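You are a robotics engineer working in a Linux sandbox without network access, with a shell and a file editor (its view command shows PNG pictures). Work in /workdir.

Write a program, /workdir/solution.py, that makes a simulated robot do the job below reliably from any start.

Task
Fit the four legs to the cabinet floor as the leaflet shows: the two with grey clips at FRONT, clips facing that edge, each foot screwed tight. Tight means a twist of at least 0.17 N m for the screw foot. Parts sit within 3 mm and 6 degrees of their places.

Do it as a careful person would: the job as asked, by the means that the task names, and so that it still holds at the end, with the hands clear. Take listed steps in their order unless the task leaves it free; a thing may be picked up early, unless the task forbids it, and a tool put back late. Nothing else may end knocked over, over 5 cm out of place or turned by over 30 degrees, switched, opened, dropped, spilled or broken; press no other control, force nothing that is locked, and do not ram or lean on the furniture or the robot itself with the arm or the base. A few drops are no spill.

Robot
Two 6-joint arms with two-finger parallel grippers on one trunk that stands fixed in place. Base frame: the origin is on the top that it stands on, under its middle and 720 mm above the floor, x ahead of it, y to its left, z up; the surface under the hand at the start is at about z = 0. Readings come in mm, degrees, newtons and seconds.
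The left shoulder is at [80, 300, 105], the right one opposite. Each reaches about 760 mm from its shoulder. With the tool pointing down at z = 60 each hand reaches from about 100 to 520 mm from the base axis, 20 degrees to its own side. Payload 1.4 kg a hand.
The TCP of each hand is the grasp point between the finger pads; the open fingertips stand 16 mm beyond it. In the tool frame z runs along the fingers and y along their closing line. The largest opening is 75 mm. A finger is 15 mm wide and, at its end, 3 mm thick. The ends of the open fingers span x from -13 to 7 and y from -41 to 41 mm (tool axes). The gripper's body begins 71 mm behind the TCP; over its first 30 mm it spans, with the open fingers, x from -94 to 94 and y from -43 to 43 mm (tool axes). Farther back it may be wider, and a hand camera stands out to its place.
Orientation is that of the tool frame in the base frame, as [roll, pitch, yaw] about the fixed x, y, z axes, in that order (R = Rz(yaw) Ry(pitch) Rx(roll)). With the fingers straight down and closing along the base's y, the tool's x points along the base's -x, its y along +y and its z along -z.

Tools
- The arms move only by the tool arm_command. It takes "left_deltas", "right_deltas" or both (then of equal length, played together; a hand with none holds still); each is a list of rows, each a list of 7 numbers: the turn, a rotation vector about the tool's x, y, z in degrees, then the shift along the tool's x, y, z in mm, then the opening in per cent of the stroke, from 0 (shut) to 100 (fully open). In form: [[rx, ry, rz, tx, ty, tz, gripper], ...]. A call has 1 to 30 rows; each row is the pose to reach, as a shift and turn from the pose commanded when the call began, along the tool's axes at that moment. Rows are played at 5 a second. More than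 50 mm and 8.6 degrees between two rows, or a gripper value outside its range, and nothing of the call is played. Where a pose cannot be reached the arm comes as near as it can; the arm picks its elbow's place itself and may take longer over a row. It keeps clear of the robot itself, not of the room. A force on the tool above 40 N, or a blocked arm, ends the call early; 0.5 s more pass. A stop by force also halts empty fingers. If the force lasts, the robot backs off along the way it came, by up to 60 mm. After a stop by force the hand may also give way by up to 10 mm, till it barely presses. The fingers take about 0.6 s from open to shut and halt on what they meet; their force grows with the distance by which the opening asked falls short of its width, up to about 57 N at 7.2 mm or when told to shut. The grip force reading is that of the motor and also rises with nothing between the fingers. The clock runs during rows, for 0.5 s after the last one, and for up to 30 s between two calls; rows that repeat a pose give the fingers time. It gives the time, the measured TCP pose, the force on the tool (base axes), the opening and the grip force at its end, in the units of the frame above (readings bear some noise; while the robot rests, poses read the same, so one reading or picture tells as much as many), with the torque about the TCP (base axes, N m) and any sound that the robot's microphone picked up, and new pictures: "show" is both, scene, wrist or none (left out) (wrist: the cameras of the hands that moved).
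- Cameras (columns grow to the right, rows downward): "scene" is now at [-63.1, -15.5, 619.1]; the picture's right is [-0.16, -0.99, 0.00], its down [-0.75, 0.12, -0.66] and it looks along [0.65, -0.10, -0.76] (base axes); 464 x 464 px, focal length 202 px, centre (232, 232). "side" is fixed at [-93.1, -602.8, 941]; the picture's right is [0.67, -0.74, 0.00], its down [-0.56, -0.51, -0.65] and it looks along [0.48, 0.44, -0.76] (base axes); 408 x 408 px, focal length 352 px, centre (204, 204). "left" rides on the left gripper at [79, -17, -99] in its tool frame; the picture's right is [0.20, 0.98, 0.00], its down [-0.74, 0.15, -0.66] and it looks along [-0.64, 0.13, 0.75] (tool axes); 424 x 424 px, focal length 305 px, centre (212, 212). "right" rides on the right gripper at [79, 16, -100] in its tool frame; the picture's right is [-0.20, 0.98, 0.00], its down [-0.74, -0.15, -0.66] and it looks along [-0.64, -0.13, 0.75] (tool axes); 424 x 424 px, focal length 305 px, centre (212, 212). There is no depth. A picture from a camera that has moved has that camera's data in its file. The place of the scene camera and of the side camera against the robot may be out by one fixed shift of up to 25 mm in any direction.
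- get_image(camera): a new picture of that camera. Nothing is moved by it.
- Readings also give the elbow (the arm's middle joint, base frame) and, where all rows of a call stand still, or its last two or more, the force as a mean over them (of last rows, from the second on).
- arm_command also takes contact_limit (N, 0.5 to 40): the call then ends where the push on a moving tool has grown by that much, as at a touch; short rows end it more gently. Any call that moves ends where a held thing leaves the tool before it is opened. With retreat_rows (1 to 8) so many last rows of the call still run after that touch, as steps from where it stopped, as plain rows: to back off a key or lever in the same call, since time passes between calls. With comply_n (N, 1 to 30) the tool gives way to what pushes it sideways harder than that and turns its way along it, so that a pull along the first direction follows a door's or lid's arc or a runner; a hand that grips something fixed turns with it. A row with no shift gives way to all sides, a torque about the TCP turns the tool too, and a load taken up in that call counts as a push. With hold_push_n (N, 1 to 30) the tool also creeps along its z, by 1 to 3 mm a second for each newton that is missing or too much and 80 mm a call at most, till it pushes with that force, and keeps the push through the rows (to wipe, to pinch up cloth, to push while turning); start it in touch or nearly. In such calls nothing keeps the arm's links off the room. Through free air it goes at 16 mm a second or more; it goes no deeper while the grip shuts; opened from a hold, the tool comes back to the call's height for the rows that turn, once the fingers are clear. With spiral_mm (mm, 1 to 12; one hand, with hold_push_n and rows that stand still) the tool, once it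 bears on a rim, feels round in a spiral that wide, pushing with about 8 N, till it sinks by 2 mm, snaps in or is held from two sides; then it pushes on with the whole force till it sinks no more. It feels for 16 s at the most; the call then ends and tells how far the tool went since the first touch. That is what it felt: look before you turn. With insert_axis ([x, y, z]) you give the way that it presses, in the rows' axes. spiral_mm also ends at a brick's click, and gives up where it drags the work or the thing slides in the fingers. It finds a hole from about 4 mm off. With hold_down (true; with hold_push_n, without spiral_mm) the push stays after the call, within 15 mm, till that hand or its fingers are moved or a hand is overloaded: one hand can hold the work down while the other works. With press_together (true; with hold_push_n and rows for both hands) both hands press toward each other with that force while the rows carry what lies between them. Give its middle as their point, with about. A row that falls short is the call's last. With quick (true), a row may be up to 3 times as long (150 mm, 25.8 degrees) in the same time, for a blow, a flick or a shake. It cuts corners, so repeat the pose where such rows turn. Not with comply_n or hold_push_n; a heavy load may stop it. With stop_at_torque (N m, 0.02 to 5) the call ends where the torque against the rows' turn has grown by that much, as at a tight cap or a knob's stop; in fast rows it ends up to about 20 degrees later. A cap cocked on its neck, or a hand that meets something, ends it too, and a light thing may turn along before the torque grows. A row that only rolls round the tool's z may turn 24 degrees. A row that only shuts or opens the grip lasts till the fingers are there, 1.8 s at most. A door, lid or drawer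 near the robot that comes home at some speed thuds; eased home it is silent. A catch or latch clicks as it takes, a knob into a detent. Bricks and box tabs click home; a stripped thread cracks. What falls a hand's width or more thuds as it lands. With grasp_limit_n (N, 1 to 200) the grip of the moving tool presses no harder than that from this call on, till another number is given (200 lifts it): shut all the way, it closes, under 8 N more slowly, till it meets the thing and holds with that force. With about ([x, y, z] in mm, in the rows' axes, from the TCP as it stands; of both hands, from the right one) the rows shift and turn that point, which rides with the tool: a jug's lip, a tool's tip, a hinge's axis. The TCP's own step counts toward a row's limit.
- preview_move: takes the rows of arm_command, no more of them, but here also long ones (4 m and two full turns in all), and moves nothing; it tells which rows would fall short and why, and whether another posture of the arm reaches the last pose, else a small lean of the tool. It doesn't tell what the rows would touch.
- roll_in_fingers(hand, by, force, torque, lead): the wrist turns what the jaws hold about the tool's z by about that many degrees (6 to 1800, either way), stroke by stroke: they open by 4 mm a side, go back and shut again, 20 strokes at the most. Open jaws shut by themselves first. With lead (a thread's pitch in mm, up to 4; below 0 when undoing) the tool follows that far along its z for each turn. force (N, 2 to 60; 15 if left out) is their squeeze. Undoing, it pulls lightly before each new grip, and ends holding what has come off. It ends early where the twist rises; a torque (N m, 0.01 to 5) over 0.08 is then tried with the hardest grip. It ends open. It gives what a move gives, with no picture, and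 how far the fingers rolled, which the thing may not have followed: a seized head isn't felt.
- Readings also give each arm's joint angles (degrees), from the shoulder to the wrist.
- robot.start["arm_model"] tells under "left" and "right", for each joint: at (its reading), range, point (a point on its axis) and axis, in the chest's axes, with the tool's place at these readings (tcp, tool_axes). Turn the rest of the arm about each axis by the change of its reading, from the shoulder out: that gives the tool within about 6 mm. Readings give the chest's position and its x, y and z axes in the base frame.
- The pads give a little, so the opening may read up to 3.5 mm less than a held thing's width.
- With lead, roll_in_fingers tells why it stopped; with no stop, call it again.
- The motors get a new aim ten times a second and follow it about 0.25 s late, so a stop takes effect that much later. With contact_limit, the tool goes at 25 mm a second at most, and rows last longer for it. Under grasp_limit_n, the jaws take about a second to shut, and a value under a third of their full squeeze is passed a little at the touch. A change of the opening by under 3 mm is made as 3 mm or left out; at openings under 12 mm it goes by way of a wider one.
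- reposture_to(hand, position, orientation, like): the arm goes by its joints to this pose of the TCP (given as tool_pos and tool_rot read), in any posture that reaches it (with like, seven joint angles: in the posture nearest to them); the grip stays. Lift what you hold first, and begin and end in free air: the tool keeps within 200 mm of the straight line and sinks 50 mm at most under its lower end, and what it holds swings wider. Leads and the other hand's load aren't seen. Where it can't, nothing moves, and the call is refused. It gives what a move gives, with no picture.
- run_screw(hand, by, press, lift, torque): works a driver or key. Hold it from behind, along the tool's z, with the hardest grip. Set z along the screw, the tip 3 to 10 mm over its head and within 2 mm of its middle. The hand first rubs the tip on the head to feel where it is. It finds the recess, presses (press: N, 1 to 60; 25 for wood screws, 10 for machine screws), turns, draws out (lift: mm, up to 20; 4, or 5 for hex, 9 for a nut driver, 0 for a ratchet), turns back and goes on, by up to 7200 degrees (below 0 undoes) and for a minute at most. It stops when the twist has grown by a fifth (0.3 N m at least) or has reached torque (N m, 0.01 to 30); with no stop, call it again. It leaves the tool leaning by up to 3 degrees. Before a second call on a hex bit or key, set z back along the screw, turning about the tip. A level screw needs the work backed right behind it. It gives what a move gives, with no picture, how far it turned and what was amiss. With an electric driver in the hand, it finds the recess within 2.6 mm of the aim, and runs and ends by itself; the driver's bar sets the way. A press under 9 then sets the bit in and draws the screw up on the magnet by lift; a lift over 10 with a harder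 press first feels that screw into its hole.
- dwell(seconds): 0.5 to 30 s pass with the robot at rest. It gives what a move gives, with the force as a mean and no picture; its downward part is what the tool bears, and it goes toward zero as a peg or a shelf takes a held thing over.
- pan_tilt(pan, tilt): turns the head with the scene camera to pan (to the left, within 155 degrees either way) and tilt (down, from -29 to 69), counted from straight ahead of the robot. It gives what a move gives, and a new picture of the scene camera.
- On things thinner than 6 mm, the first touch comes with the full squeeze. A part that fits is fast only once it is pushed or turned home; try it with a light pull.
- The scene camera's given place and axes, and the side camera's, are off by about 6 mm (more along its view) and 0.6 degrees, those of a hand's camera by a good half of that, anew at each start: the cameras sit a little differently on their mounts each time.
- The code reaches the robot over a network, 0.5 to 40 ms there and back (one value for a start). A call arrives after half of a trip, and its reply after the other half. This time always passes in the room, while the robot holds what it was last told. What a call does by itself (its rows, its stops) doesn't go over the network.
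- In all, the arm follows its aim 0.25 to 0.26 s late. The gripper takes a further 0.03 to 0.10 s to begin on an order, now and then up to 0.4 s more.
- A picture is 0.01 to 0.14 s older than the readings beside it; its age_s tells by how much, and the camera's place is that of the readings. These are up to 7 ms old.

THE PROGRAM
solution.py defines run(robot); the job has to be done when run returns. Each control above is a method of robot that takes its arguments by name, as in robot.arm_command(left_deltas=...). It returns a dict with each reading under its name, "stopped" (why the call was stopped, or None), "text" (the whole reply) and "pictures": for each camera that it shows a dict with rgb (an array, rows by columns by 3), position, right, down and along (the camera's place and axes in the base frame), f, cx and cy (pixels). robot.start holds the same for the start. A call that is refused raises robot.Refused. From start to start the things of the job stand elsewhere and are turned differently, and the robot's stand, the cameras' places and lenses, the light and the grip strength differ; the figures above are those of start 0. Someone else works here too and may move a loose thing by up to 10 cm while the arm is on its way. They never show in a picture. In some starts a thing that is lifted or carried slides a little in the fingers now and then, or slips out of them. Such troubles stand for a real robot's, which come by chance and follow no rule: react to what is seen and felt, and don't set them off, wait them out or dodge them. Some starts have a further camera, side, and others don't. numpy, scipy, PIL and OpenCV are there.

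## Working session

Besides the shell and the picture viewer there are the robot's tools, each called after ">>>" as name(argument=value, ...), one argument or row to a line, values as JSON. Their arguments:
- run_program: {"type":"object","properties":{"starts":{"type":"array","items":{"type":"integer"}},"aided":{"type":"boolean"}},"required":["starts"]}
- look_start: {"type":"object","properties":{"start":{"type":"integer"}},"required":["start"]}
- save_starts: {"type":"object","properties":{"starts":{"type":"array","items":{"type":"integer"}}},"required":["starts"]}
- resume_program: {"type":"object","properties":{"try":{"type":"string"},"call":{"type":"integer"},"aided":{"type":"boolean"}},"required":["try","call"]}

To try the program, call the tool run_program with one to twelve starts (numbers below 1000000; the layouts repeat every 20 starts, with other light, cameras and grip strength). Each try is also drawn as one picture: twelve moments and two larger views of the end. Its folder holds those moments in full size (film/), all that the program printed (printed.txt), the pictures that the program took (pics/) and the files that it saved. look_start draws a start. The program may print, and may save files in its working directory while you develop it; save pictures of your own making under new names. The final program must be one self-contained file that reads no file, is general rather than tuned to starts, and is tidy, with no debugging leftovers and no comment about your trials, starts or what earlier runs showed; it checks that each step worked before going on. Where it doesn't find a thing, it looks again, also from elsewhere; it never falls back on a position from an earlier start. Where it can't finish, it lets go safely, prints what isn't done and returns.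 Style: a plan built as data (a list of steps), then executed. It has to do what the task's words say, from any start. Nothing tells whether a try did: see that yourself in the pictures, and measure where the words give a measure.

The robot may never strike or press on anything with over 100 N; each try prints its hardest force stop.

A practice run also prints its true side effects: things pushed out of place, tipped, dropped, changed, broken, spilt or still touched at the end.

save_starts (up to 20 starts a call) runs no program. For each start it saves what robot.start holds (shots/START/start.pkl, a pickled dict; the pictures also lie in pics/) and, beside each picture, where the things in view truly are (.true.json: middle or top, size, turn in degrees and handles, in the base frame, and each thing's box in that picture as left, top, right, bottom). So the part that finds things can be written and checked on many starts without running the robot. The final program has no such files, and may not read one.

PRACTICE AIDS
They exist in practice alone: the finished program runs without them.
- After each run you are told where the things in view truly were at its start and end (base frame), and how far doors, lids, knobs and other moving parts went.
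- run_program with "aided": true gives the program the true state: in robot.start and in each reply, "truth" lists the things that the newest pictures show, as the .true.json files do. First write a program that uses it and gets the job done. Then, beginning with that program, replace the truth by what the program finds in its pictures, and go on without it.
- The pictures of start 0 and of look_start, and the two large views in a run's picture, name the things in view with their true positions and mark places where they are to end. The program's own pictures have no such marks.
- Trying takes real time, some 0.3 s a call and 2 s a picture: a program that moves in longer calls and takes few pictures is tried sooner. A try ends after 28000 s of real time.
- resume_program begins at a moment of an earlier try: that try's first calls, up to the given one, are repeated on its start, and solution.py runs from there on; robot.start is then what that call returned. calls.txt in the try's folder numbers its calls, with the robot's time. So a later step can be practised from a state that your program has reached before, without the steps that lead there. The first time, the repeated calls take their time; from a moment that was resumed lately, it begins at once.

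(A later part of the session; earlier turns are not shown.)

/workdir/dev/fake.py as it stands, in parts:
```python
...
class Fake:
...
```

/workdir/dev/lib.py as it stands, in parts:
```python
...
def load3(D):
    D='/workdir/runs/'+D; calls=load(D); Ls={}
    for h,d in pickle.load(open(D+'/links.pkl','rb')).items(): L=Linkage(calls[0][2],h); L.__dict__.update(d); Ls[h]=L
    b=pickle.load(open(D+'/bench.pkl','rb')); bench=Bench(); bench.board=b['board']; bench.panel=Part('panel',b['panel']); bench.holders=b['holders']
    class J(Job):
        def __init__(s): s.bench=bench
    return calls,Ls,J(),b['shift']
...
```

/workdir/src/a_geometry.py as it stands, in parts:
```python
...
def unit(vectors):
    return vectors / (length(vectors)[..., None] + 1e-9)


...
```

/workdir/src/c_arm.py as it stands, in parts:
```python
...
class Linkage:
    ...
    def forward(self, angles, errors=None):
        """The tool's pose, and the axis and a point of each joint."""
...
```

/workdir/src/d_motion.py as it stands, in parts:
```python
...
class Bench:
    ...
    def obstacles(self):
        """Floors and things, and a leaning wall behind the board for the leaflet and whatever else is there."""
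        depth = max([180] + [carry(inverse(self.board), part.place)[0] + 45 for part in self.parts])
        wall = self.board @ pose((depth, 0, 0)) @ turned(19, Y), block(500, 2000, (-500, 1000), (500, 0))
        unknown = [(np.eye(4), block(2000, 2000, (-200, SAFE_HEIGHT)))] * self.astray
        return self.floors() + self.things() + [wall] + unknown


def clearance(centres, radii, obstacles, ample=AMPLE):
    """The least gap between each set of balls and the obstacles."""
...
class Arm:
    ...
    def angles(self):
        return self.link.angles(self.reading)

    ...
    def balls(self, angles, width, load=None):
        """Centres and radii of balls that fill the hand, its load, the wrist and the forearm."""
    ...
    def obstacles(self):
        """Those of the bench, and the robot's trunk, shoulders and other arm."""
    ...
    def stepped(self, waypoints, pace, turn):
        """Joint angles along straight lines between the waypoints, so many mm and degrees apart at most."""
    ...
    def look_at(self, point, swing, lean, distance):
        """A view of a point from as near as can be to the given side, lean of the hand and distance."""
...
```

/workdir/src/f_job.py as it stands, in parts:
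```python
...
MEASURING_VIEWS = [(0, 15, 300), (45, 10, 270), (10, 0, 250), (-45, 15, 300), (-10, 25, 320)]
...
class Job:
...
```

>>> run_program(
  starts=[3,4,7,8,10,11,13,14,15,17],
  aided=true,
)

```text
start 3: the program ran to its end; ended at 1137 s after 552 calls; force stops 0; side effects: none; picture: runs/017_start3/film.png
truly, at the start (base frame, mm): plinth clip leg middle [345.0, 108.0, 57.0], turned -90.0 degrees; plinth clip leg middle [265.0, -257.0, 57.0], turned -90.0 degrees; plain leg middle [425.0, 108.0, 57.0], turned -90.0 degrees; plain leg middle [385.0, -257.0, 57.0], turned -90.0 degrees; screw foot middle [420.0, 186.0, 33.0], turned -90.0 degrees; screw foot middle [400.0, -330.0, 33.0], turned -90.0 degrees; screw foot middle [389.0, 255.0, 33.0], turned -90.0 degrees; screw foot middle [260.0, -330.0, 33.0], turned -90.0 degrees; leg leaflet middle [599.0, -436.0, 133.0], turned -93.0 degrees; cabinet floor panel middle [325.0, -75.0, 32.0], turned -90.0 degrees; leg kit board middle [325.0, -40.0, 13.0], turned -90.0 degrees; vice jaw middle [414.0, 640.0, 93.0], slid to -2.0 (shut -2.0, open 55.0); worktop end piece middle [720.0, 450.0, 194.0], turned 0.0 degrees; orange t-shirt middle [77.0, -597.0, 44.0], its own corners (two of the hem, then the upper outer ends) [[-17.0, -605.0, 3.0], [87.0, -579.0, 2.0], [-4.0, -726.0, 12.0], [8.0, -538.0, 1.0]], the middle of its top edge [187.0, -629.0, 5.0], 12% lying open
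truly, at the end (base frame, mm): plinth clip leg middle [246.0, 16.0, 78.0], turned -91.0 degrees; plinth clip leg middle [245.0, -164.0, 78.0], turned -92.0 degrees; plain leg middle [400.0, 15.0, 78.0], turned -91.0 degrees; plain leg middle [399.0, -165.0, 78.0], turned -92.0 degrees; screw foot middle [400.0, 15.0, 124.0], turned -101.0 degrees; screw foot middle [399.0, -165.0, 124.0], turned -61.0 degrees; screw foot middle [250.0, 15.0, 124.0], turned -133.0 degrees; screw foot middle [249.0, -165.0, 124.0], turned -21.0 degrees; cabinet floor panel middle [325.0, -75.0, 32.0], turned -90.0 degrees; vice handle middle [293.0, 640.0, 57.0], turned to 0.0 degrees (shut 0.0, open 4900.0); leg kit board middle [325.0, -40.0, 13.0], turned -90.0 degrees; leg leaflet middle [599.0, -436.0, 133.0], turned -93.0 degrees; vice jaw middle [414.0, 640.0, 93.0], slid to -2.0 (shut -2.0, open 55.0); orange t-shirt middle [77.0, -597.0, 44.0], its own corners (two of the hem, then the upper outer ends) [[-17.0, -605.0, 3.0], [87.0, -579.0, 2.0], [-4.0, -726.0, 12.0], [8.0, -538.0, 1.0]], the middle of its top edge [187.0, -629.0, 5.0], 12% lying open
truly, parts that move: vice jaw slides from -2 (shut) to 55 (open) mm: -2 at the start, -2 to -2 on the way, -2 at the end; vice handle turns from 0 (shut) to 4900 (open) degrees: 0 at the start, 0 to 0 on the way, 0 at the end
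All four legs are fitted and their feet are tight.

start 4: the program ran to its end; ended at 670 s after 160 calls; force stops 0; side effects: none; picture: runs/017_start4/film.png
truly, at the start (base frame, mm): plinth clip leg middle [345.0, 108.0, 57.0], turned -90.0 degrees; plinth clip leg middle [265.0, -257.0, 57.0], turned -90.0 degrees; plain leg middle [425.0, 108.0, 57.0], turned -90.0 degrees; plain leg middle [385.0, -257.0, 57.0], turned -90.0 degrees; screw foot middle [420.0, 186.0, 33.0], turned -90.0 degrees; screw foot middle [400.0, -330.0, 33.0], turned -90.0 degrees; screw foot middle [389.0, 255.0, 33.0], turned -90.0 degrees; screw foot middle [260.0, -330.0, 33.0], turned -90.0 degrees; leg leaflet middle [587.0, -455.0, 133.0], turned -93.0 degrees; cabinet floor panel middle [325.0, -75.0, 32.0], turned -90.0 degrees; leg kit board middle [325.0, -40.0, 13.0], turned -90.0 degrees; vice jaw middle [414.0, 640.0, 93.0], slid to -2.0 (shut -2.0, open 55.0); worktop end piece middle [720.0, 450.0, 194.0], turned 0.0 degrees; vice handle middle [293.0, 640.0, 57.0], turned to 0.0 degrees (shut 0.0, open 4900.0); orange t-shirt middle [77.0, -597.0, 44.0], its own corners (two of the hem, then the upper outer ends) [[-17.0, -605.0, 3.0], [87.0, -579.0, 2.0], [-4.0, -726.0, 12.0], [8.0, -538.0, 1.0]], the middle of its top edge [187.0, -629.0, 5.0], 12% lying open
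truly, at the end (base frame, mm): plinth clip leg middle [246.0, 15.0, 78.0], turned -90.0 degrees; plinth clip leg middle [365.0, -228.0, 42.0], turned -50.0 degrees; plain leg middle [425.0, 108.0, 57.0], turned -90.0 degrees; plain leg middle [437.0, -258.0, 30.0], turned -91.0 degrees; screw foot middle [420.0, 186.0, 33.0], turned -90.0 degrees; screw foot middle [400.0, -330.0, 33.0], turned -90.0 degrees; screw foot middle [389.0, 255.0, 33.0], turned -90.0 degrees; screw foot middle [260.0, -330.0, 33.0], turned -90.0 degrees; cabinet floor panel middle [325.0, -75.0, 32.0], turned -90.0 degrees; vice handle middle [293.0, 640.0, 57.0], turned to 0.0 degrees (shut 0.0, open 4900.0); leg kit board middle [325.0, -40.0, 13.0], turned -90.0 degrees; leg leaflet middle [587.0, -455.0, 133.0], turned -93.0 degrees; vice jaw middle [414.0, 640.0, 93.0], slid to -2.0 (shut -2.0, open 55.0); orange t-shirt middle [77.0, -597.0, 44.0], its own corners (two of the hem, then the upper outer ends) [[-17.0, -605.0, 3.0], [87.0, -579.0, 2.0], [-4.0, -726.0, 12.0], [8.0, -538.0, 1.0]], the middle of its top edge [187.0, -629.0, 5.0], 12% lying open
truly, parts that move: vice jaw slides from -2 (shut) to 55 (open) mm: -2 at the start, -2 to -2 on the way, -2 at the end; vice handle turns from 0 (shut) to 4900 (open) degrees: 0 at the start, 0 to 0 on the way, 0 at the end
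fit the clip leg at the front right: the clip leg does not go in
fit the clip leg at the front right: the clip leg slipped out of the right hand
fit the clip leg at the front right: the clip leg is not where it was
fit the clip leg at the front right: the fingers missed the clip leg
fit the clip leg at the front right: the right arm cannot reach so far
fit the clip leg at the front right: the right arm cannot reach so far
fit the clip leg at the front right: the right arm cannot reach so far
fit the clip leg at the front right: the fingers missed the clip leg
Not done: fit the clip leg at the front right; fit the plain leg at the rear right; fit the plain leg at the rear left; set the foot on the rear left leg; screw the rear left foot tight; set the foot on the front left leg; screw the front left foot tight; set the foot on the rear right leg; screw the rear right foot tight; set the foot on the front right leg; screw the front right foot tight; check all parts

start 7: the program ran to its end; ended at 1119 s after 542 calls; force stops 0; side effects: none; picture: runs/017_start7/film.png
truly, at the start (base frame, mm): plinth clip leg middle [345.0, 108.0, 57.0], turned -90.0 degrees; plinth clip leg middle [265.0, -257.0, 57.0], turned -90.0 degrees; plain leg middle [425.0, 108.0, 57.0], turned -90.0 degrees; plain leg middle [385.0, -257.0, 57.0], turned -90.0 degrees; screw foot middle [420.0, 186.0, 33.0], turned -90.0 degrees; screw foot middle [400.0, -330.0, 33.0], turned -90.0 degrees; screw foot middle [389.0, 255.0, 33.0], turned -90.0 degrees; screw foot middle [260.0, -330.0, 33.0], turned -90.0 degrees; leg leaflet middle [596.0, -444.0, 133.0], turned -90.0 degrees; cabinet floor panel middle [325.0, -75.0, 32.0], turned -90.0 degrees; leg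 kit board middle [325.0, -40.0, 13.0], turned -90.0 degrees; vice jaw middle [414.0, 640.0, 93.0], slid to -2.0 (shut -2.0, open 55.0); worktop end piece middle [720.0, 450.0, 194.0], turned 0.0 degrees; vice handle middle [293.0, 640.0, 57.0], turned to 0.0 degrees (shut 0.0, open 4900.0); orange t-shirt middle [77.0, -597.0, 44.0], its own corners (two of the hem, then the upper outer ends) [[-17.0, -605.0, 3.0], [87.0, -579.0, 2.0], [-4.0, -726.0, 12.0], [8.0, -538.0, 1.0]], the middle of its top edge [187.0, -629.0, 5.0], 12% lying open
truly, at the end (base frame, mm): plinth clip leg middle [246.0, 16.0, 78.0], turned -91.0 degrees; plinth clip leg middle [245.0, -164.0, 78.0], turned -90.0 degrees; plain leg middle [401.0, 14.0, 78.0], turned -91.0 degrees; plain leg middle [399.0, -166.0, 78.0], turned -91.0 degrees; screw foot middle [401.0, 14.0, 124.0], turned -101.0 degrees; screw foot middle [399.0, -166.0, 124.0], turned -71.0 degrees; screw foot middle [250.0, 15.0, 124.0], turned -131.0 degrees; screw foot middle [249.0, -164.0, 124.0], turned 10.0 degrees; cabinet floor panel middle [325.0, -75.0, 32.0], turned -90.0 degrees; leg kit board middle [325.0, -40.0, 13.0], turned -90.0 degrees; leg leaflet middle [596.0, -444.0, 133.0], turned -90.0 degrees; vice handle middle [293.0, 640.0, 57.0], turned to 0.0 degrees (shut 0.0, open 4900.0); orange t-shirt middle [77.0, -597.0, 44.0], its own corners (two of the hem, then the upper outer ends) [[-17.0, -605.0, 3.0], [87.0, -579.0, 2.0], [-4.0, -726.0, 12.0], [8.0, -538.0, 1.0]], the middle of its top edge [187.0, -629.0, 5.0], 12% lying open; vice jaw middle [414.0, 640.0, 93.0], slid to -2.0 (shut -2.0, open 55.0)
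truly, parts that move: vice jaw slides from -2 (shut) to 55 (open) mm: -2 at the start, -2 to -2 on the way, -2 at the end; vice handle turns from 0 (shut) to 4900 (open) degrees: 0 at the start, 0 to 0 on the way, 0 at the end
All four legs are fitted and their feet are tight.

start 8: the program ran to its end; ended at 1112 s after 554 calls; force stops 0; side effects: none; picture: runs/017_start8/film.png
truly, at the start (base frame, mm): plinth clip leg middle [345.0, 108.0, 57.0], turned -90.0 degrees; plinth clip leg middle [265.0, -257.0, 57.0], turned -90.0 degrees; plain leg middle [425.0, 108.0, 57.0], turned -90.0 degrees; plain leg middle [385.0, -257.0, 57.0], turned -90.0 degrees; screw foot middle [420.0, 186.0, 33.0], turned -90.0 degrees; screw foot middle [400.0, -330.0, 33.0], turned -90.0 degrees; screw foot middle [389.0, 255.0, 33.0], turned -90.0 degrees; screw foot middle [260.0, -330.0, 33.0], turned -90.0 degrees; leg leaflet middle [597.0, -451.0, 133.0], turned -87.0 degrees; cabinet floor panel middle [325.0, -75.0, 32.0], turned -90.0 degrees; leg kit board middle [325.0, -40.0, 13.0], turned -90.0 degrees; vice jaw middle [414.0, 640.0, 93.0], slid to -2.0 (shut -2.0, open 55.0); worktop end piece middle [720.0, 450.0, 194.0], turned 0.0 degrees; vice handle middle [293.0, 640.0, 57.0], turned to 0.0 degrees (shut 0.0, open 4900.0); orange t-shirt middle [77.0, -597.0, 44.0], its own corners (two of the hem, then the upper outer ends) [[-17.0, -605.0, 3.0], [87.0, -579.0, 2.0], [-4.0, -726.0, 12.0], [8.0, -538.0, 1.0]], the middle of its top edge [187.0, -629.0, 5.0], 12% lying open
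truly, at the end (base frame, mm): plinth clip leg middle [246.0, 16.0, 78.0], turned -91.0 degrees; plinth clip leg middle [245.0, -164.0, 78.0], turned -91.0 degrees; plain leg middle [400.0, 15.0, 78.0], turned -91.0 degrees; plain leg middle [399.0, -165.0, 78.0], turned -91.0 degrees; screw foot middle [400.0, 15.0, 124.0], turned -101.0 degrees; screw foot middle [399.0, -165.0, 124.0], turned -61.0 degrees; screw foot middle [250.0, 16.0, 124.0], turned -140.0 degrees; screw foot middle [249.0, -164.0, 124.0], turned -20.0 degrees; cabinet floor panel middle [325.0, -75.0, 32.0], turned -90.0 degrees; leg kit board middle [325.0, -40.0, 13.0], turned -90.0 degrees; vice handle middle [293.0, 640.0, 57.0], turned to 0.0 degrees (shut 0.0, open 4900.0); leg leaflet middle [597.0, -451.0, 133.0], turned -87.0 degrees; vice jaw middle [414.0, 640.0, 93.0], slid to -2.0 (shut -2.0, open 55.0); orange t-shirt middle [77.0, -597.0, 44.0], its own corners (two of the hem, then the upper outer ends) [[-17.0, -605.0, 3.0], [87.0, -579.0, 2.0], [-4.0, -726.0, 12.0], [8.0, -538.0, 1.0]], the middle of its top edge [187.0, -629.0, 5.0], 12% lying open
truly, parts that move: vice jaw slides from -2 (shut) to 55 (open) mm: -2 at the start, -2 to -2 on the way, -2 at the end; vice handle turns from 0 (shut) to 4900 (open) degrees: 0 at the start, 0 to 0 on the way, 0 at the end
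All four legs are fitted and their feet are tight.

start 10: the program ran to its end; ended at 1203 s after 573 calls; force stops 0; side effects: none; picture: runs/017_start10/film.png
truly, at the start (base frame, mm): plinth clip leg middle [345.0, 108.0, 57.0], turned -90.0 degrees; plinth clip leg middle [265.0, -257.0, 57.0], turned -90.0 degrees; plain leg middle [425.0, 108.0, 57.0], turned -90.0 degrees; plain leg middle [385.0, -257.0, 57.0], turned -90.0 degrees; screw foot middle [420.0, 186.0, 33.0], turned -90.0 degrees; screw foot middle [400.0, -330.0, 33.0], turned -90.0 degrees; screw foot middle [389.0, 255.0, 33.0], turned -90.0 degrees; screw foot middle [260.0, -330.0, 33.0], turned -90.0 degrees; leg leaflet middle [592.0, -452.0, 133.0], turned -95.0 degrees; cabinet floor panel middle [325.0, -75.0, 32.0], turned -90.0 degrees; leg kit board middle [325.0, -40.0, 13.0], turned -90.0 degrees; vice jaw middle [414.0, 640.0, 93.0], slid to -2.0 (shut -2.0, open 55.0); worktop end piece middle [720.0, 450.0, 194.0], turned 0.0 degrees; vice handle middle [293.0, 640.0, 57.0], turned to 0.0 degrees (shut 0.0, open 4900.0); orange t-shirt middle [77.0, -597.0, 44.0], its own corners (two of the hem, then the upper outer ends) [[-17.0, -605.0, 3.0], [87.0, -579.0, 2.0], [-4.0, -726.0, 12.0], [8.0, -538.0, 1.0]], the middle of its top edge [187.0, -629.0, 5.0], 12% lying open
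truly, at the end (base frame, mm): plinth clip leg middle [246.0, 16.0, 78.0], turned -91.0 degrees; plinth clip leg middle [245.0, -164.0, 78.0], turned -92.0 degrees; plain leg middle [401.0, 15.0, 78.0], turned -91.0 degrees; plain leg middle [399.0, -166.0, 78.0], turned -91.0 degrees; screw foot middle [401.0, 15.0, 124.0], turned -99.0 degrees; screw foot middle [399.0, -166.0, 124.0], turned -72.0 degrees; screw foot middle [251.0, 16.0, 124.0], turned -141.0 degrees; screw foot middle [249.0, -164.0, 124.0], turned -13.0 degrees; cabinet floor panel middle [325.0, -75.0, 32.0], turned -90.0 degrees; leg kit board middle [325.0, -40.0, 13.0], turned -90.0 degrees; leg leaflet middle [592.0, -452.0, 133.0], turned -95.0 degrees; vice handle middle [293.0, 640.0, 57.0], turned to 0.0 degrees (shut 0.0, open 4900.0); vice jaw middle [414.0, 640.0, 93.0], slid to -2.0 (shut -2.0, open 55.0); orange t-shirt middle [77.0, -597.0, 44.0], its own corners (two of the hem, then the upper outer ends) [[-17.0, -605.0, 3.0], [87.0, -579.0, 2.0], [-4.0, -726.0, 12.0], [8.0, -538.0, 1.0]], the middle of its top edge [187.0, -629.0, 5.0], 12% lying open
truly, parts that move: vice jaw slides from -2 (shut) to 55 (open) mm: -2 at the start, -2 to -2 on the way, -2 at the end; vice handle turns from 0 (shut) to 4900 (open) degrees: 0 at the start, 0 to 0 on the way, 0 at the end
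fit the clip leg at the front right: the clip leg slipped out of the right hand
All four legs are fitted and their feet are tight.

start 11: the program ran to its end; ended at 1117 s after 567 calls; force stops 0; side effects: none; picture: runs/017_start11/film.png
truly, at the start (base frame, mm): plinth clip leg middle [345.0, 108.0, 57.0], turned -90.0 degrees; plinth clip leg middle [265.0, -257.0, 57.0], turned -90.0 degrees; plain leg middle [425.0, 108.0, 57.0], turned -90.0 degrees; plain leg middle [385.0, -257.0, 57.0], turned -90.0 degrees; screw foot middle [420.0, 186.0, 33.0], turned -90.0 degrees; screw foot middle [400.0, -330.0, 33.0], turned -90.0 degrees; screw foot middle [389.0, 255.0, 33.0], turned -90.0 degrees; screw foot middle [260.0, -330.0, 33.0], turned -90.0 degrees; leg leaflet middle [576.0, -449.0, 133.0], turned -91.0 degrees; cabinet floor panel middle [325.0, -75.0, 32.0], turned -90.0 degrees; leg kit board middle [325.0, -40.0, 13.0], turned -90.0 degrees; vice jaw middle [414.0, 640.0, 93.0], slid to -2.0 (shut -2.0, open 55.0); worktop end piece middle [720.0, 450.0, 194.0], turned 0.0 degrees; vice handle middle [293.0, 640.0, 57.0], turned to 0.0 degrees (shut 0.0, open 4900.0); orange t-shirt middle [77.0, -597.0, 44.0], its own corners (two of the hem, then the upper outer ends) [[-17.0, -605.0, 3.0], [87.0, -579.0, 2.0], [-4.0, -726.0, 12.0], [8.0, -538.0, 1.0]], the middle of its top edge [187.0, -629.0, 5.0], 12% lying open
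truly, at the end (base frame, mm): plinth clip leg middle [246.0, 16.0, 78.0], turned -91.0 degrees; plinth clip leg middle [245.0, -164.0, 78.0], turned -91.0 degrees; plain leg middle [400.0, 15.0, 78.0], turned -92.0 degrees; plain leg middle [399.0, -165.0, 78.0], turned -92.0 degrees; screw foot middle [400.0, 15.0, 124.0], turned -103.0 degrees; screw foot middle [399.0, -165.0, 124.0], turned -72.0 degrees; screw foot middle [250.0, 16.0, 124.0], turned -130.0 degrees; screw foot middle [249.0, -164.0, 124.0], turned -31.0 degrees; cabinet floor panel middle [325.0, -75.0, 32.0], turned -90.0 degrees; leg leaflet middle [576.0, -449.0, 133.0], turned -91.0 degrees; leg kit board middle [325.0, -40.0, 13.0], turned -90.0 degrees; vice handle middle [293.0, 640.0, 57.0], turned to 0.0 degrees (shut 0.0, open 4900.0); orange t-shirt middle [77.0, -597.0, 44.0], its own corners (two of the hem, then the upper outer ends) [[-17.0, -605.0, 3.0], [87.0, -579.0, 2.0], [-4.0, -726.0, 12.0], [8.0, -538.0, 1.0]], the middle of its top edge [187.0, -629.0, 5.0], 12% lying open; vice jaw middle [414.0, 640.0, 93.0], slid to -2.0 (shut -2.0, open 55.0)
truly, parts that move: vice jaw slides from -2 (shut) to 55 (open) mm: -2 at the start, -2 to -2 on the way, -2 at the end; vice handle turns from 0 (shut) to 4900 (open) degrees: 0 at the start, 0 to 0 on the way, 0 at the end
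All four legs are fitted and their feet are tight.

start 13: the program ran to its end; ended at 46 s after 17 calls; force stops 0; side effects: none; picture: runs/017_start13/film.png
truly, at the start (base frame, mm): plinth clip leg middle [345.0, 108.0, 57.0], turned -90.0 degrees; plinth clip leg middle [265.0, -257.0, 57.0], turned -90.0 degrees; plain leg middle [425.0, 108.0, 57.0], turned -90.0 degrees; plain leg middle [385.0, -257.0, 57.0], turned -90.0 degrees; screw foot middle [420.0, 186.0, 33.0], turned -90.0 degrees; screw foot middle [400.0, -330.0, 33.0], turned -90.0 degrees; screw foot middle [389.0, 255.0, 33.0], turned -90.0 degrees; screw foot middle [260.0, -330.0, 33.0], turned -90.0 degrees; leg leaflet middle [612.0, -439.0, 133.0], turned -90.0 degrees; cabinet floor panel middle [325.0, -75.0, 32.0], turned -90.0 degrees; leg kit board middle [325.0, -40.0, 13.0], turned -90.0 degrees; vice jaw middle [414.0, 640.0, 93.0], slid to -2.0 (shut -2.0, open 55.0); worktop end piece middle [720.0, 450.0, 194.0], turned 0.0 degrees; vice handle middle [293.0, 640.0, 57.0], turned to 0.0 degrees (shut 0.0, open 4900.0); orange t-shirt middle [77.0, -597.0, 44.0], its own corners (two of the hem, then the upper outer ends) [[-17.0, -605.0, 3.0], [87.0, -579.0, 2.0], [-4.0, -726.0, 12.0], [8.0, -538.0, 1.0]], the middle of its top edge [187.0, -629.0, 5.0], 12% lying open
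truly, at the end (base frame, mm): plinth clip leg middle [345.0, 108.0, 57.0], turned -90.0 degrees; plinth clip leg middle [265.0, -257.0, 57.0], turned -90.0 degrees; plain leg middle [425.0, 108.0, 57.0], turned -90.0 degrees; plain leg middle [385.0, -257.0, 57.0], turned -90.0 degrees; screw foot middle [420.0, 186.0, 33.0], turned -90.0 degrees; screw foot middle [400.0, -330.0, 33.0], turned -90.0 degrees; screw foot middle [389.0, 255.0, 33.0], turned -90.0 degrees; screw foot middle [260.0, -330.0, 33.0], turned -90.0 degrees; cabinet floor panel middle [325.0, -75.0, 32.0], turned -90.0 degrees; vice handle middle [293.0, 640.0, 57.0], turned to 0.0 degrees (shut 0.0, open 4900.0); leg kit board middle [325.0, -40.0, 13.0], turned -90.0 degrees; vice jaw middle [414.0, 640.0, 93.0], slid to -2.0 (shut -2.0, open 55.0); orange t-shirt middle [77.0, -597.0, 44.0], its own corners (two of the hem, then the upper outer ends) [[-17.0, -605.0, 3.0], [87.0, -579.0, 2.0], [-4.0, -726.0, 12.0], [8.0, -538.0, 1.0]], the middle of its top edge [187.0, -629.0, 5.0], 12% lying open; leg leaflet middle [612.0, -439.0, 133.0], turned -90.0 degrees
truly, parts that move: vice jaw slides from -2 (shut) to 55 (open) mm: -2 at the start, -2 to -2 on the way, -2 at the end; vice handle turns from 0 (shut) to 4900 (open) degrees: 0 at the start, 0 to 0 on the way, 0 at the end
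measure the right arm: the right arm has no clear way
measure the right arm: the right arm has no clear way
measure the right arm: the right arm has no clear way
Not done: measure the right arm; find the parts on the right; measure the left arm; find the parts on the left; count the parts; find the FRONT edge; fit the clip leg at the front left; fit the clip leg at the front right; fit the plain leg at the rear right; fit the plain leg at the rear left; set the foot on the rear left leg; screw the rear left foot tight; set the foot on the front left leg; screw the front left foot tight; set the foot on the rear right leg; screw the rear right foot tight; set the foot on the front right leg; screw the front right foot tight; check all parts

start 14: the program ran to its end; ended at 1125 s after 562 calls; force stops 0; side effects: none; picture: runs/017_start14/film.png
truly, at the start (base frame, mm): plinth clip leg middle [345.0, 108.0, 57.0], turned -90.0 degrees; plinth clip leg middle [265.0, -257.0, 57.0], turned -90.0 degrees; plain leg middle [425.0, 108.0, 57.0], turned -90.0 degrees; plain leg middle [385.0, -257.0, 57.0], turned -90.0 degrees; screw foot middle [420.0, 186.0, 33.0], turned -90.0 degrees; screw foot middle [400.0, -330.0, 33.0], turned -90.0 degrees; screw foot middle [389.0, 255.0, 33.0], turned -90.0 degrees; screw foot middle [260.0, -330.0, 33.0], turned -90.0 degrees; leg leaflet middle [597.0, -462.0, 133.0], turned -88.0 degrees; cabinet floor panel middle [325.0, -75.0, 32.0], turned -90.0 degrees; leg kit board middle [325.0, -40.0, 13.0], turned -90.0 degrees; vice jaw middle [414.0, 640.0, 93.0], slid to -2.0 (shut -2.0, open 55.0); worktop end piece middle [720.0, 450.0, 194.0], turned 0.0 degrees; vice handle middle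 [293.0, 640.0, 57.0], turned to 0.0 degrees (shut 0.0, open 4900.0); orange t-shirt middle [77.0, -597.0, 44.0], its own corners (two of the hem, then the upper outer ends) [[-17.0, -605.0, 3.0], [87.0, -579.0, 2.0], [-4.0, -726.0, 12.0], [8.0, -538.0, 1.0]], the middle of its top edge [187.0, -629.0, 5.0], 12% lying open
truly, at the end (base frame, mm): plinth clip leg middle [246.0, 16.0, 78.0], turned -91.0 degrees; plinth clip leg middle [245.0, -164.0, 78.0], turned -92.0 degrees; plain leg middle [401.0, 15.0, 78.0], turned -91.0 degrees; plain leg middle [399.0, -165.0, 78.0], turned -91.0 degrees; screw foot middle [401.0, 15.0, 124.0], turned -100.0 degrees; screw foot middle [399.0, -165.0, 124.0], turned -61.0 degrees; screw foot middle [251.0, 16.0, 124.0], turned -141.0 degrees; screw foot middle [249.0, -164.0, 124.0], turned -13.0 degrees; cabinet floor panel middle [325.0, -75.0, 32.0], turned -90.0 degrees; vice handle middle [293.0, 640.0, 57.0], turned to 0.0 degrees (shut 0.0, open 4900.0); leg kit board middle [325.0, -40.0, 13.0], turned -90.0 degrees; vice jaw middle [414.0, 640.0, 93.0], slid to -2.0 (shut -2.0, open 55.0); orange t-shirt middle [77.0, -597.0, 44.0], its own corners (two of the hem, then the upper outer ends) [[-17.0, -605.0, 3.0], [87.0, -579.0, 2.0], [-4.0, -726.0, 12.0], [8.0, -538.0, 1.0]], the middle of its top edge [187.0, -629.0, 5.0], 12% lying open; leg leaflet middle [597.0, -462.0, 133.0], turned -88.0 degrees
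truly, parts that move: vice jaw slides from -2 (shut) to 55 (open) mm: -2 at the start, -2 to -2 on the way, -2 at the end; vice handle turns from 0 (shut) to 4900 (open) degrees: 0 at the start, 0 to 0 on the way, 0 at the end
All four legs are fitted and their feet are tight.

start 15: the program ran to its end; ended at 1180 s after 589 calls; force stops 0; side effects: none; picture: runs/017_start15/film.png
truly, at the start (base frame, mm): plinth clip leg middle [345.0, 108.0, 57.0], turned -90.0 degrees; plinth clip leg middle [265.0, -257.0, 57.0], turned -90.0 degrees; plain leg middle [425.0, 108.0, 57.0], turned -90.0 degrees; plain leg middle [385.0, -257.0, 57.0], turned -90.0 degrees; screw foot middle [420.0, 186.0, 33.0], turned -90.0 degrees; screw foot middle [400.0, -330.0, 33.0], turned -90.0 degrees; screw foot middle [389.0, 255.0, 33.0], turned -90.0 degrees; screw foot middle [260.0, -330.0, 33.0], turned -90.0 degrees; cabinet floor panel middle [325.0, -75.0, 32.0], turned -90.0 degrees; leg leaflet middle [613.0, -450.0, 133.0], turned -91.0 degrees; leg kit board middle [325.0, -40.0, 13.0], turned -90.0 degrees; worktop end piece middle [720.0, 450.0, 194.0], turned 0.0 degrees; vice handle middle [293.0, 640.0, 57.0], turned to 0.0 degrees (shut 0.0, open 4900.0); fuse box case middle [505.0, -195.0, -229.0], turned -90.0 degrees; fuse box kit board middle [463.0, -195.0, -257.0], turned -90.0 degrees; fuse box cover middle [505.0, 88.0, -240.0], turned -90.0 degrees
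truly, at the end (base frame, mm): plinth clip leg middle [246.0, 16.0, 78.0], turned -91.0 degrees; plinth clip leg middle [245.0, -164.0, 78.0], turned -90.0 degrees; plain leg middle [400.0, 15.0, 78.0], turned -91.0 degrees; plain leg middle [399.0, -166.0, 78.0], turned -91.0 degrees; screw foot middle [400.0, 15.0, 124.0], turned -100.0 degrees; screw foot middle [399.0, -166.0, 124.0], turned -73.0 degrees; screw foot middle [250.0, 16.0, 124.0], turned -100.0 degrees; screw foot middle [249.0, -164.0, 124.0], turned -2.0 degrees; cabinet floor panel middle [325.0, -75.0, 32.0], turned -90.0 degrees; vice handle middle [293.0, 640.0, 57.0], turned to 0.0 degrees (shut 0.0, open 4900.0); leg kit board middle [325.0, -40.0, 13.0], turned -90.0 degrees; vice jaw middle [414.0, 640.0, 93.0], slid to -2.0 (shut -2.0, open 55.0); orange t-shirt middle [77.0, -597.0, 44.0], its own corners (two of the hem, then the upper outer ends) [[-17.0, -605.0, 3.0], [87.0, -579.0, 2.0], [-4.0, -726.0, 12.0], [8.0, -538.0, 1.0]], the middle of its top edge [187.0, -629.0, 5.0], 12% lying open; leg leaflet middle [613.0, -450.0, 133.0], turned -91.0 degrees
truly, parts that move: vice handle turns from 0 (shut) to 4900 (open) degrees: 0 at the start, 0 to 0 on the way, 0 at the end; vice jaw slides from -2 (shut) to 55 (open) mm: -2 at the start, -2 to -2 on the way, -2 at the end
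set the foot on the front left leg: the foot slipped out of the left hand
set the foot on the front right leg: the fingers missed the foot
set the foot on the front right leg: the foot is not where it was
All four legs are fitted and their feet are tight.

start 17: the program ran to its end; ended at 1126 s after 555 calls; force stops 0; side effects: none; picture: runs/017_start17/film.png
truly, at the start (base frame, mm): plinth clip leg middle [345.0, 108.0, 57.0], turned -90.0 degrees; plinth clip leg middle [265.0, -257.0, 57.0], turned -90.0 degrees; plain leg middle [425.0, 108.0, 57.0], turned -90.0 degrees; plain leg middle [385.0, -257.0, 57.0], turned -90.0 degrees; screw foot middle [420.0, 186.0, 33.0], turned -90.0 degrees; screw foot middle [400.0, -330.0, 33.0], turned -90.0 degrees; screw foot middle [389.0, 255.0, 33.0], turned -90.0 degrees; screw foot middle [260.0, -330.0, 33.0], turned -90.0 degrees; leg leaflet middle [604.0, -438.0, 133.0], turned -94.0 degrees; cabinet floor panel middle [325.0, -75.0, 32.0], turned -90.0 degrees; leg kit board middle [325.0, -40.0, 13.0], turned -90.0 degrees; vice jaw middle [414.0, 640.0, 93.0], slid to -2.0 (shut -2.0, open 55.0); worktop end piece middle [720.0, 450.0, 194.0], turned 0.0 degrees; vice handle middle [293.0, 640.0, 57.0], turned to 0.0 degrees (shut 0.0, open 4900.0); orange t-shirt middle [77.0, -597.0, 44.0], its own corners (two of the hem, then the upper outer ends) [[-17.0, -605.0, 3.0], [87.0, -579.0, 2.0], [-4.0, -726.0, 12.0], [8.0, -538.0, 1.0]], the middle of its top edge [187.0, -629.0, 5.0], 12% lying open
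truly, at the end (base frame, mm): plinth clip leg middle [246.0, 16.0, 78.0], turned -91.0 degrees; plinth clip leg middle [254.0, -165.0, 78.0], turned 89.0 degrees; plain leg middle [401.0, 14.0, 78.0], turned -92.0 degrees; plain leg middle [399.0, -166.0, 78.0], turned -91.0 degrees; screw foot middle [401.0, 14.0, 124.0], turned -111.0 degrees; screw foot middle [399.0, -166.0, 124.0], turned -62.0 degrees; screw foot middle [251.0, 15.0, 124.0], turned -130.0 degrees; screw foot middle [249.0, -164.0, 124.0], turned -19.0 degrees; cabinet floor panel middle [325.0, -75.0, 32.0], turned -90.0 degrees; leg kit board middle [325.0, -40.0, 13.0], turned -90.0 degrees; vice handle middle [293.0, 640.0, 57.0], turned to 0.0 degrees (shut 0.0, open 4900.0); leg leaflet middle [604.0, -438.0, 133.0], turned -94.0 degrees; vice jaw middle [414.0, 640.0, 93.0], slid to -2.0 (shut -2.0, open 55.0); orange t-shirt middle [77.0, -597.0, 44.0], its own corners (two of the hem, then the upper outer ends) [[-17.0, -605.0, 3.0], [87.0, -579.0, 2.0], [-4.0, -726.0, 12.0], [8.0, -538.0, 1.0]], the middle of its top edge [187.0, -629.0, 5.0], 12% lying open
truly, parts that move: vice jaw slides from -2 (shut) to 55 (open) mm: -2 at the start, -2 to -2 on the way, -2 at the end; vice handle turns from 0 (shut) to 4900 (open) degrees: 0 at the start, 0 to 0 on the way, 0 at the end
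All four legs are fitted and their feet are tight.
```

```bash
cd /workdir; echo 17; grep -E "^PART clip|HOLD clip" runs/017_start17/log.txt | cut -c1-200; sed -n '/fit the clip leg at the front right/,/fit the plain leg at the rear right/p' runs/017_start17/log.txt | grep -E "fit clip|confirm|choose" | cut -c1-150; echo 4; grep -E "^PART clip" runs/017_start4/log.txt | cut -c1-200;  sed -n '/fit the clip leg at the front right/,$p' runs/017_start4/log.txt | head -50 | cut -c1-190; echo 13; head -40 runs/017_start13/log.txt | cut -c1-190
```

```text
17
PART clip leg at [ 288.6 -243.1   57.3] tilt 0 axis hd -1 yaw -168.1 true frame [ 269.6 -256.1   12.3]
PART clip leg at [367.6 120.1  56.3] tilt 0 axis hd 59 yaw -0.8 true frame [348.6 107.   11.3]
HOLD clip leg blind est-true [-1.4 -0.4 -0.2] tilt 0.4 true tilt 0 yaw -90.0 true at [246.0, 15.0, 141.0]
HOLD clip leg seen  est-true [-0.6 -0.5 -0.3] tilt 1.1 true tilt 0 yaw -90.0 true at [246.0, 15.0, 141.0] tip moved [ 0.1 -0.1 -0.1]
HOLD clip leg blind est-true [-8.6  0.  -0.2] tilt 0.5 true tilt 0 yaw 81.0 true at [255.0, -166.0, 141.0]
HOLD clip leg seen  est-true [-8.6  1.1  0.4] tilt 0.4 true tilt 0 yaw 81.0 true at [255.0, -166.0, 141.0] tip moved [-0.1  1.4  0.6]
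> fit clip leg front right
> choose_grasp clip leg
< choose_grasp clip leg right worth 2.6 at [-0.  -3.9 76.7] lean 25 fits True cpu 0.7
   fit clip leg 1  support 0.67 240 moved [ 0.3 -0.1 -3.5 -0.5 -0.1 -0.4]
   fit clip leg 1 held support 0.56 245 moved [ 0.1 -0.7 -3.3  0.4  0.1  0.5]
   fit clip leg 1 held support 0.58 244 moved [ 0.1 -1.3 -6.4  0.7  0.2  0.3]
   fit clip leg 1 held support 0.58 244 moved [ 0.1 -1.3 -6.6  0.4  0.3 12.3]
   fit clip leg 1 held support 0.59 246 moved [ 0.1 -1.2 -6.4  0.2  0.2 24.3]
> confirm clip leg
   fit clip leg 1  support 0.69 199 moved [-0.3 -0.   0.5  0.2  0.6 -0.4]
< confirm clip leg True cpu 0.1
< fit clip leg front right  cpu 3.1
4
PART clip leg at [ 253.5 -251.3   57.6] tilt 0 axis hd -145 yaw 49.9 true frame [ 270.5 -255.3   12.6]
PART clip leg at [332.5 111.1  56. ] tilt 0 axis hd -60 yaw -0.4 true frame [349.5 107.1  11. ]
===== fit the clip leg at the front right
> fit clip leg front right
> choose_grasp clip leg
  36 l t143 rows 15 at [253.6 327.4 241.2] hd 5 err 0.4 2.2 F [-0.3, 0.0, -0.4] Mz 0.0 w 54.6   
< choose_grasp clip leg right worth 15.1 at [-1.8 -0.7 72.5] lean 15 fits True cpu 0.6
> pick clip leg
  37 r t147 rows 14 at [ 249.6 -263.8  130.4] hd 70 err 0.1 2.0 F [-0.3, 0.3, -0.5] Mz 0.02 w 55.9   
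   fit clip leg 1  support 0.75 188 moved [ 0.2 -0.6 -0.9  0.6 -0.5 -0.2]
  38 r t149 rows 2 at [ 248.4 -264.   127.7] hd 69 err 0.4 1.0 F [0.7, -1.2, 0.7] Mz -0.01 w 55.9   
  39 r t151 rows 4 at [ 250.4 -254.8   85.3] hd 69 err 0.5 2.8 F [-1.2, 0.1, 4.6] Mz 0.02 w 56.1 {'contact_limit': 10}  
  40 r t152 rows 2 at [ 249.7 -254.    84.8] hd 69 err 0.8 3.4 F [0.1, -0.8, 2.8] Mz -0.01 w 56.1 {'contact_limit': 10}  
  41 r t154 rows 1 at [ 252.2 -253.9   84.5] hd 69 err 0.2 1.0 F [0.5, 0.3, 2.3] Mz -0.01 w 31.1   
  42 r t155 rows 4 at [ 254.7 -253.1  119.1] hd 69 err 0.9 2.7 F [0.1, 0.0, -0.2] Mz 0.03 w 31.1   
< pick clip leg  cpu 0.5
> insert front right
  43 r t159 rows 14 at [ 230.7 -162.1  167.2] hd 20 err 0.4 0.3 F [0.0, -0.3, 0.1] Mz 0.02 w 31.1   
   fit clip leg 1 held support 0.57 183 moved [-1.1 -0.2 -2.2  0.4 -0.1 -0.4]
   fit clip leg 1 held support 0.59 181 moved [-1.4  0.8 -2.5  1.6 -0.3 -1.5]
   fit clip leg 1 held support 0.58 174 moved [-1.4  0.7 -3.8  1.8 -0.  10.5]
   fit clip leg 1 held support 0.58 176 moved [-1.5  0.8 -4.1  2.   0.3 22.4]
HOLD clip leg blind est-true [-1.9 -2.3 -0.9] tilt 0.4 true tilt 2 yaw -139.0 true at [247.0, -163.0, 141.0]
HOLD clip leg seen  est-true [-1.2 -2.6 -1.3] tilt 1.0 true tilt 2 yaw -139.0 true at [247.0, -163.0, 141.0] tip moved [ 1.1 -1.2 -0.4]
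> lower
  44 r t162 rows 4 at [ 230.9 -162.3  129.8] hd 22 err 0.8 0.7 F [0.5, 0.3, -0.3] Mz 0.02 w 31.1 {'contact_limit': 12}  
  45 r t163 rows 2 at [ 230.7 -161.8  129.3] hd 22 err 0.1 0.3 F [-0.3, 0.3, 0.0] Mz -0.02 w 31.1 {'contact_limit': 12}  
  46 r t164 rows 8 at [ 229.8 -162.7  122.5] hd 22 err 0.2 20.1 F [-0.9, -0.6, 0.8] Mz 0.01 w 30.9 {'contact_limit': 10} stopped in row 4 (right hand): the force on the tool changed by as mu
  47 r t168 rows 20 at [ 230.5 -160.3  122.2] hd 20 err 0.8 5.4 F [0.4, -0.6, 5.8] Mz 0.02 w 30.9   
  48 r t173 rows 19 at [ 231.6 -160.1  122.1] hd 22 err 0.6 4.1 F [-0.2, -0.9, 6.5] Mz 0.01 w 30.9   
< lower False cpu 0.1
  49 r t174 rows 4 at [ 230.6 -161.1  154.4] hd 22 err 0.4 3.1 F [-1.1, 0.0, -1.0] Mz -0.02 w 30.9   
> check_panel
  50 r t176 rows 5 at [ 236.2 -128.6  178.8] hd 41 err 0.3 1.2 F [-1.1, -1.4, -1.9] Mz -0.01 w 30.9   
   fit panel 1  support 0.96 359 moved [ 0.  -0.   0.2 -0.2  1.4  0.1]
< check_panel  cpu 0.8
  51 r t178 rows 5 at [ 230.3 -159.6  167.2] hd 23 err 0.5 1.2 F [0.3, -0.1, 0.2] Mz -0.03 w 30.9   
   fit clip leg 1 held support 0.59 178 moved [ 0.1  0.3 -1.4  0.1 -0.   0.1]
   fit clip leg 1 held support 0.60 178 moved [ 0.2  1.  -1.4  0.9 -0.2 -0.7]
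   fit clip leg 1 held support 0.59 179 moved [ 0.2  1.4 -1.3  1.5 -0.3 11.1]
   fit clip leg 1 held support 0.58 176 moved [ 0.2  1.5 -1.3  1.8 -0.3 23. ]
HOLD clip leg blind est-true [ 0.1 -2.9 -1.3] tilt 0.3 true tilt 0 yaw -136.0 true at [245.0, -160.0, 141.0]
HOLD clip leg seen  est-true [ 0.  -2.8 -1.2] tilt 0.6 true tilt 0 yaw -136.0 true at [245.0, -160.0, 141.0] tip moved [-0.3 -0.   0.1]
> lower
  52 r t182 rows 4 at [ 230.3 -161.6  129.7] hd 23 err 0.3 1.0 F [-1.3, -1.4, -2.2] Mz 0.05 w 30.9 {'contact_limit': 12}  
  53 r t183 rows 2 at [ 230.3 -160.8  129. ] hd 23 err 0.2 0.4 F [-1.7, -0.2, -0.8] Mz -0.01 w 30.9 {'contact_limit': 12}  
  54 r t184 rows 8 at [ 230.3 -161.3  122.3] hd 24 err 0.1 20.0 F [-0.6, -0.4, 0.6] Mz -0.01 w 30.9 {'contact_limit': 10} stopped in row 4 (right hand): the force on the tool changed by as m
  55 r t188 rows 20 at [ 231.1 -159.7  121.8] hd 22 err 1.1 5.0 F [0.7, -0.3, 11.1] Mz 0.02 w 30.9   
  56 r t193 rows 19 at [ 231.6 -159.4  121.7] hd 24 err 0.5 3.4 F [-0.7, -0.4, 11.1] Mz 0.01 w 30.9   
  57 r t194 rows 6 at [ 232.1 -159.4  121.4] hd 24 err 0.9 19.2 F [-1.6, -1.8, 9.1] Mz 0.04 w 30.9 {'contact_limit': 15} stopped in row 4 (right hand): the force on the tool changed by as mu
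< lower False cpu 0.1
  58 r t196 rows 4 at [ 231.4 -160.   153. ] hd 24 err 1.1 3.7 F [-0.9, 0.3, -1.2] Mz -0.03 w 30.9   
13
===== find the panel
> find_work
< find_work  cpu 0.7
===== measure the right arm
> measure_arm right
  2 r t5 rows 14 at [ 217.1 -166.6  177.8] hd 59 err 0.2 0.3 F [0.2, 0.6, -0.3] Mz 0.0 w 75.0   
  3 r t8 rows 7 at [ 267.6 -155.4  162. ] hd 89 err 0.4 0.5 F [-0.8, 0.2, -0.8] Mz 0.03 w 75.0   
  4 r t10 rows 9 at [ 244.5 -121.4  148.1] hd 54 err 0.4 1.6 F [0.8, 1.3, -0.9] Mz 0.03 w 75.0   
  5 r t13 rows 12 at [196.5 -79.7 159.8] hd -1 err 0.5 0.9 F [0.6, 0.6, 0.6] Mz 0.02 w 75.0   
MISHAP measure_arm the right arm has no clear way
> measure_arm right
  6 r t16 rows 11 at [308.7 -83.3 363.4] hd 54 err 0.9 0.7 F [-0.6, -0.4, -1.0] Mz -0.03 w 75.0   
  7 r t19 rows 11 at [ 217.1 -166.9  178. ] hd 59 err 0.2 0.4 F [-0.3, 0.2, 0.6] Mz -0.03 w 75.0   
  8 r t21 rows 7 at [ 266.8 -155.3  161.7] hd 89 err 0.6 0.5 F [-0.5, 0.1, -0.3] Mz 0.02 w 75.0   
  9 r t24 rows 9 at [ 244.4 -121.9  149.3] hd 55 err 0.5 0.6 F [0.4, 0.9, 0.9] Mz 0.03 w 75.0   
  10 r t27 rows 12 at [197.  -79.7 159. ] hd -1 err 0.2 0.7 F [1.5, -0.1, 0.2] Mz 0.0 w 75.0   
MISHAP measure_arm the right arm has no clear way
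> measure_arm right
  11 r t30 rows 11 at [308.5 -84.2 363.1] hd 54 err 0.5 1.5 F [-1.5, -0.7, -2.3] Mz -0.02 w 75.0   
  12 r t32 rows 11 at [ 217.7 -166.4  178.2] hd 59 err 0.4 0.5 F [-0.1, 0.4, 0.6] Mz 0.03 w 75.0   
  13 r t35 rows 7 at [ 267.3 -155.1  161.4] hd 89 err 0.5 0.4 F [-0.7, -0.7, -0.4] Mz 0.01 w 75.0   
  14 r t37 rows 8 at [ 244.1 -122.   149.4] hd 54 err 0.6 0.7 F [0.5, 0.0, 0.5] Mz 0.01 w 75.0   
  15 r t40 rows 12 at [197.2 -80.  158.9] hd -1 err 0.3 1.1 F [-0.4, 0.1, -0.1] Mz 0.02 w 75.0   
MISHAP measure_arm the right arm has no clear way
===== take the hands clear
  16 l t43 rows 9 at [265.4 319.6 239.6] hd 5 err 0.3 0.6 F [0.3, -0.1, 0.9] Mz 0.02 w 75.0   
  17 r t46 rows 14 at [ 262.7 -321.2  238.7] hd -5 err 0.5 2.8 F [0.9, 0.6, 1.3] Mz -0.01 w 75.0   
```

```bash
cd /workdir/dev; cat > t21.py <<'E'
from fake import *
calls,Ls,j0,shift=load3('017_start13'); rb=Fake(0); rb.start=calls[0][2]; job=Job(rb); b=job.bench; b.__dict__.update(j0.bench.__dict__)
arm=job.arms['right']; arm.reading=calls[5][2]; goal=arm.link.angles(calls[6][2]); print(arm.angles,goal,b.board[:3,3],arm.link.angles(calls[5][2]))
import lib
def route(goal):
    print('goal',goal,arm.link.forward(goal)[0][:3,3]); way=arm.stepped([arm.angles,goal],8,3)
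    for k,o in enumerate(arm.obstacles()):
        g=clearance(*arm.balls(way,75),[o])
        if g.min()<15: print(k,o[1].middle,o[1].half,g.round())
    raise SystemExit
arm.route=route; p=b.panel.place; arm.look_at(p+35*unit((arm.link.base-p)*[1,1,0]),*MEASURING_VIEWS[4])
E
python3 t21.py
```

```text
[ 58.4  -4.1  99.5  77.1 102.9  58.1] [ 41.    2.8  49.9  82.8  86.3 -14.1] [302. -65.   0.] [ 58.4  -4.1  99.5  77.1 102.9  58.1]
goal [ 43.71 -35.38 118.91  71.58  87.69  -4.96] [ 177.39 -184.03  171.17]
14 [-100.    0.  350.] [100. 230. 350.] [ 5.  1. -2. -4. -4. -3. -1.  2.  1.  1.  1.  1.  1.  2.  3.  6.  7.  6.]
```

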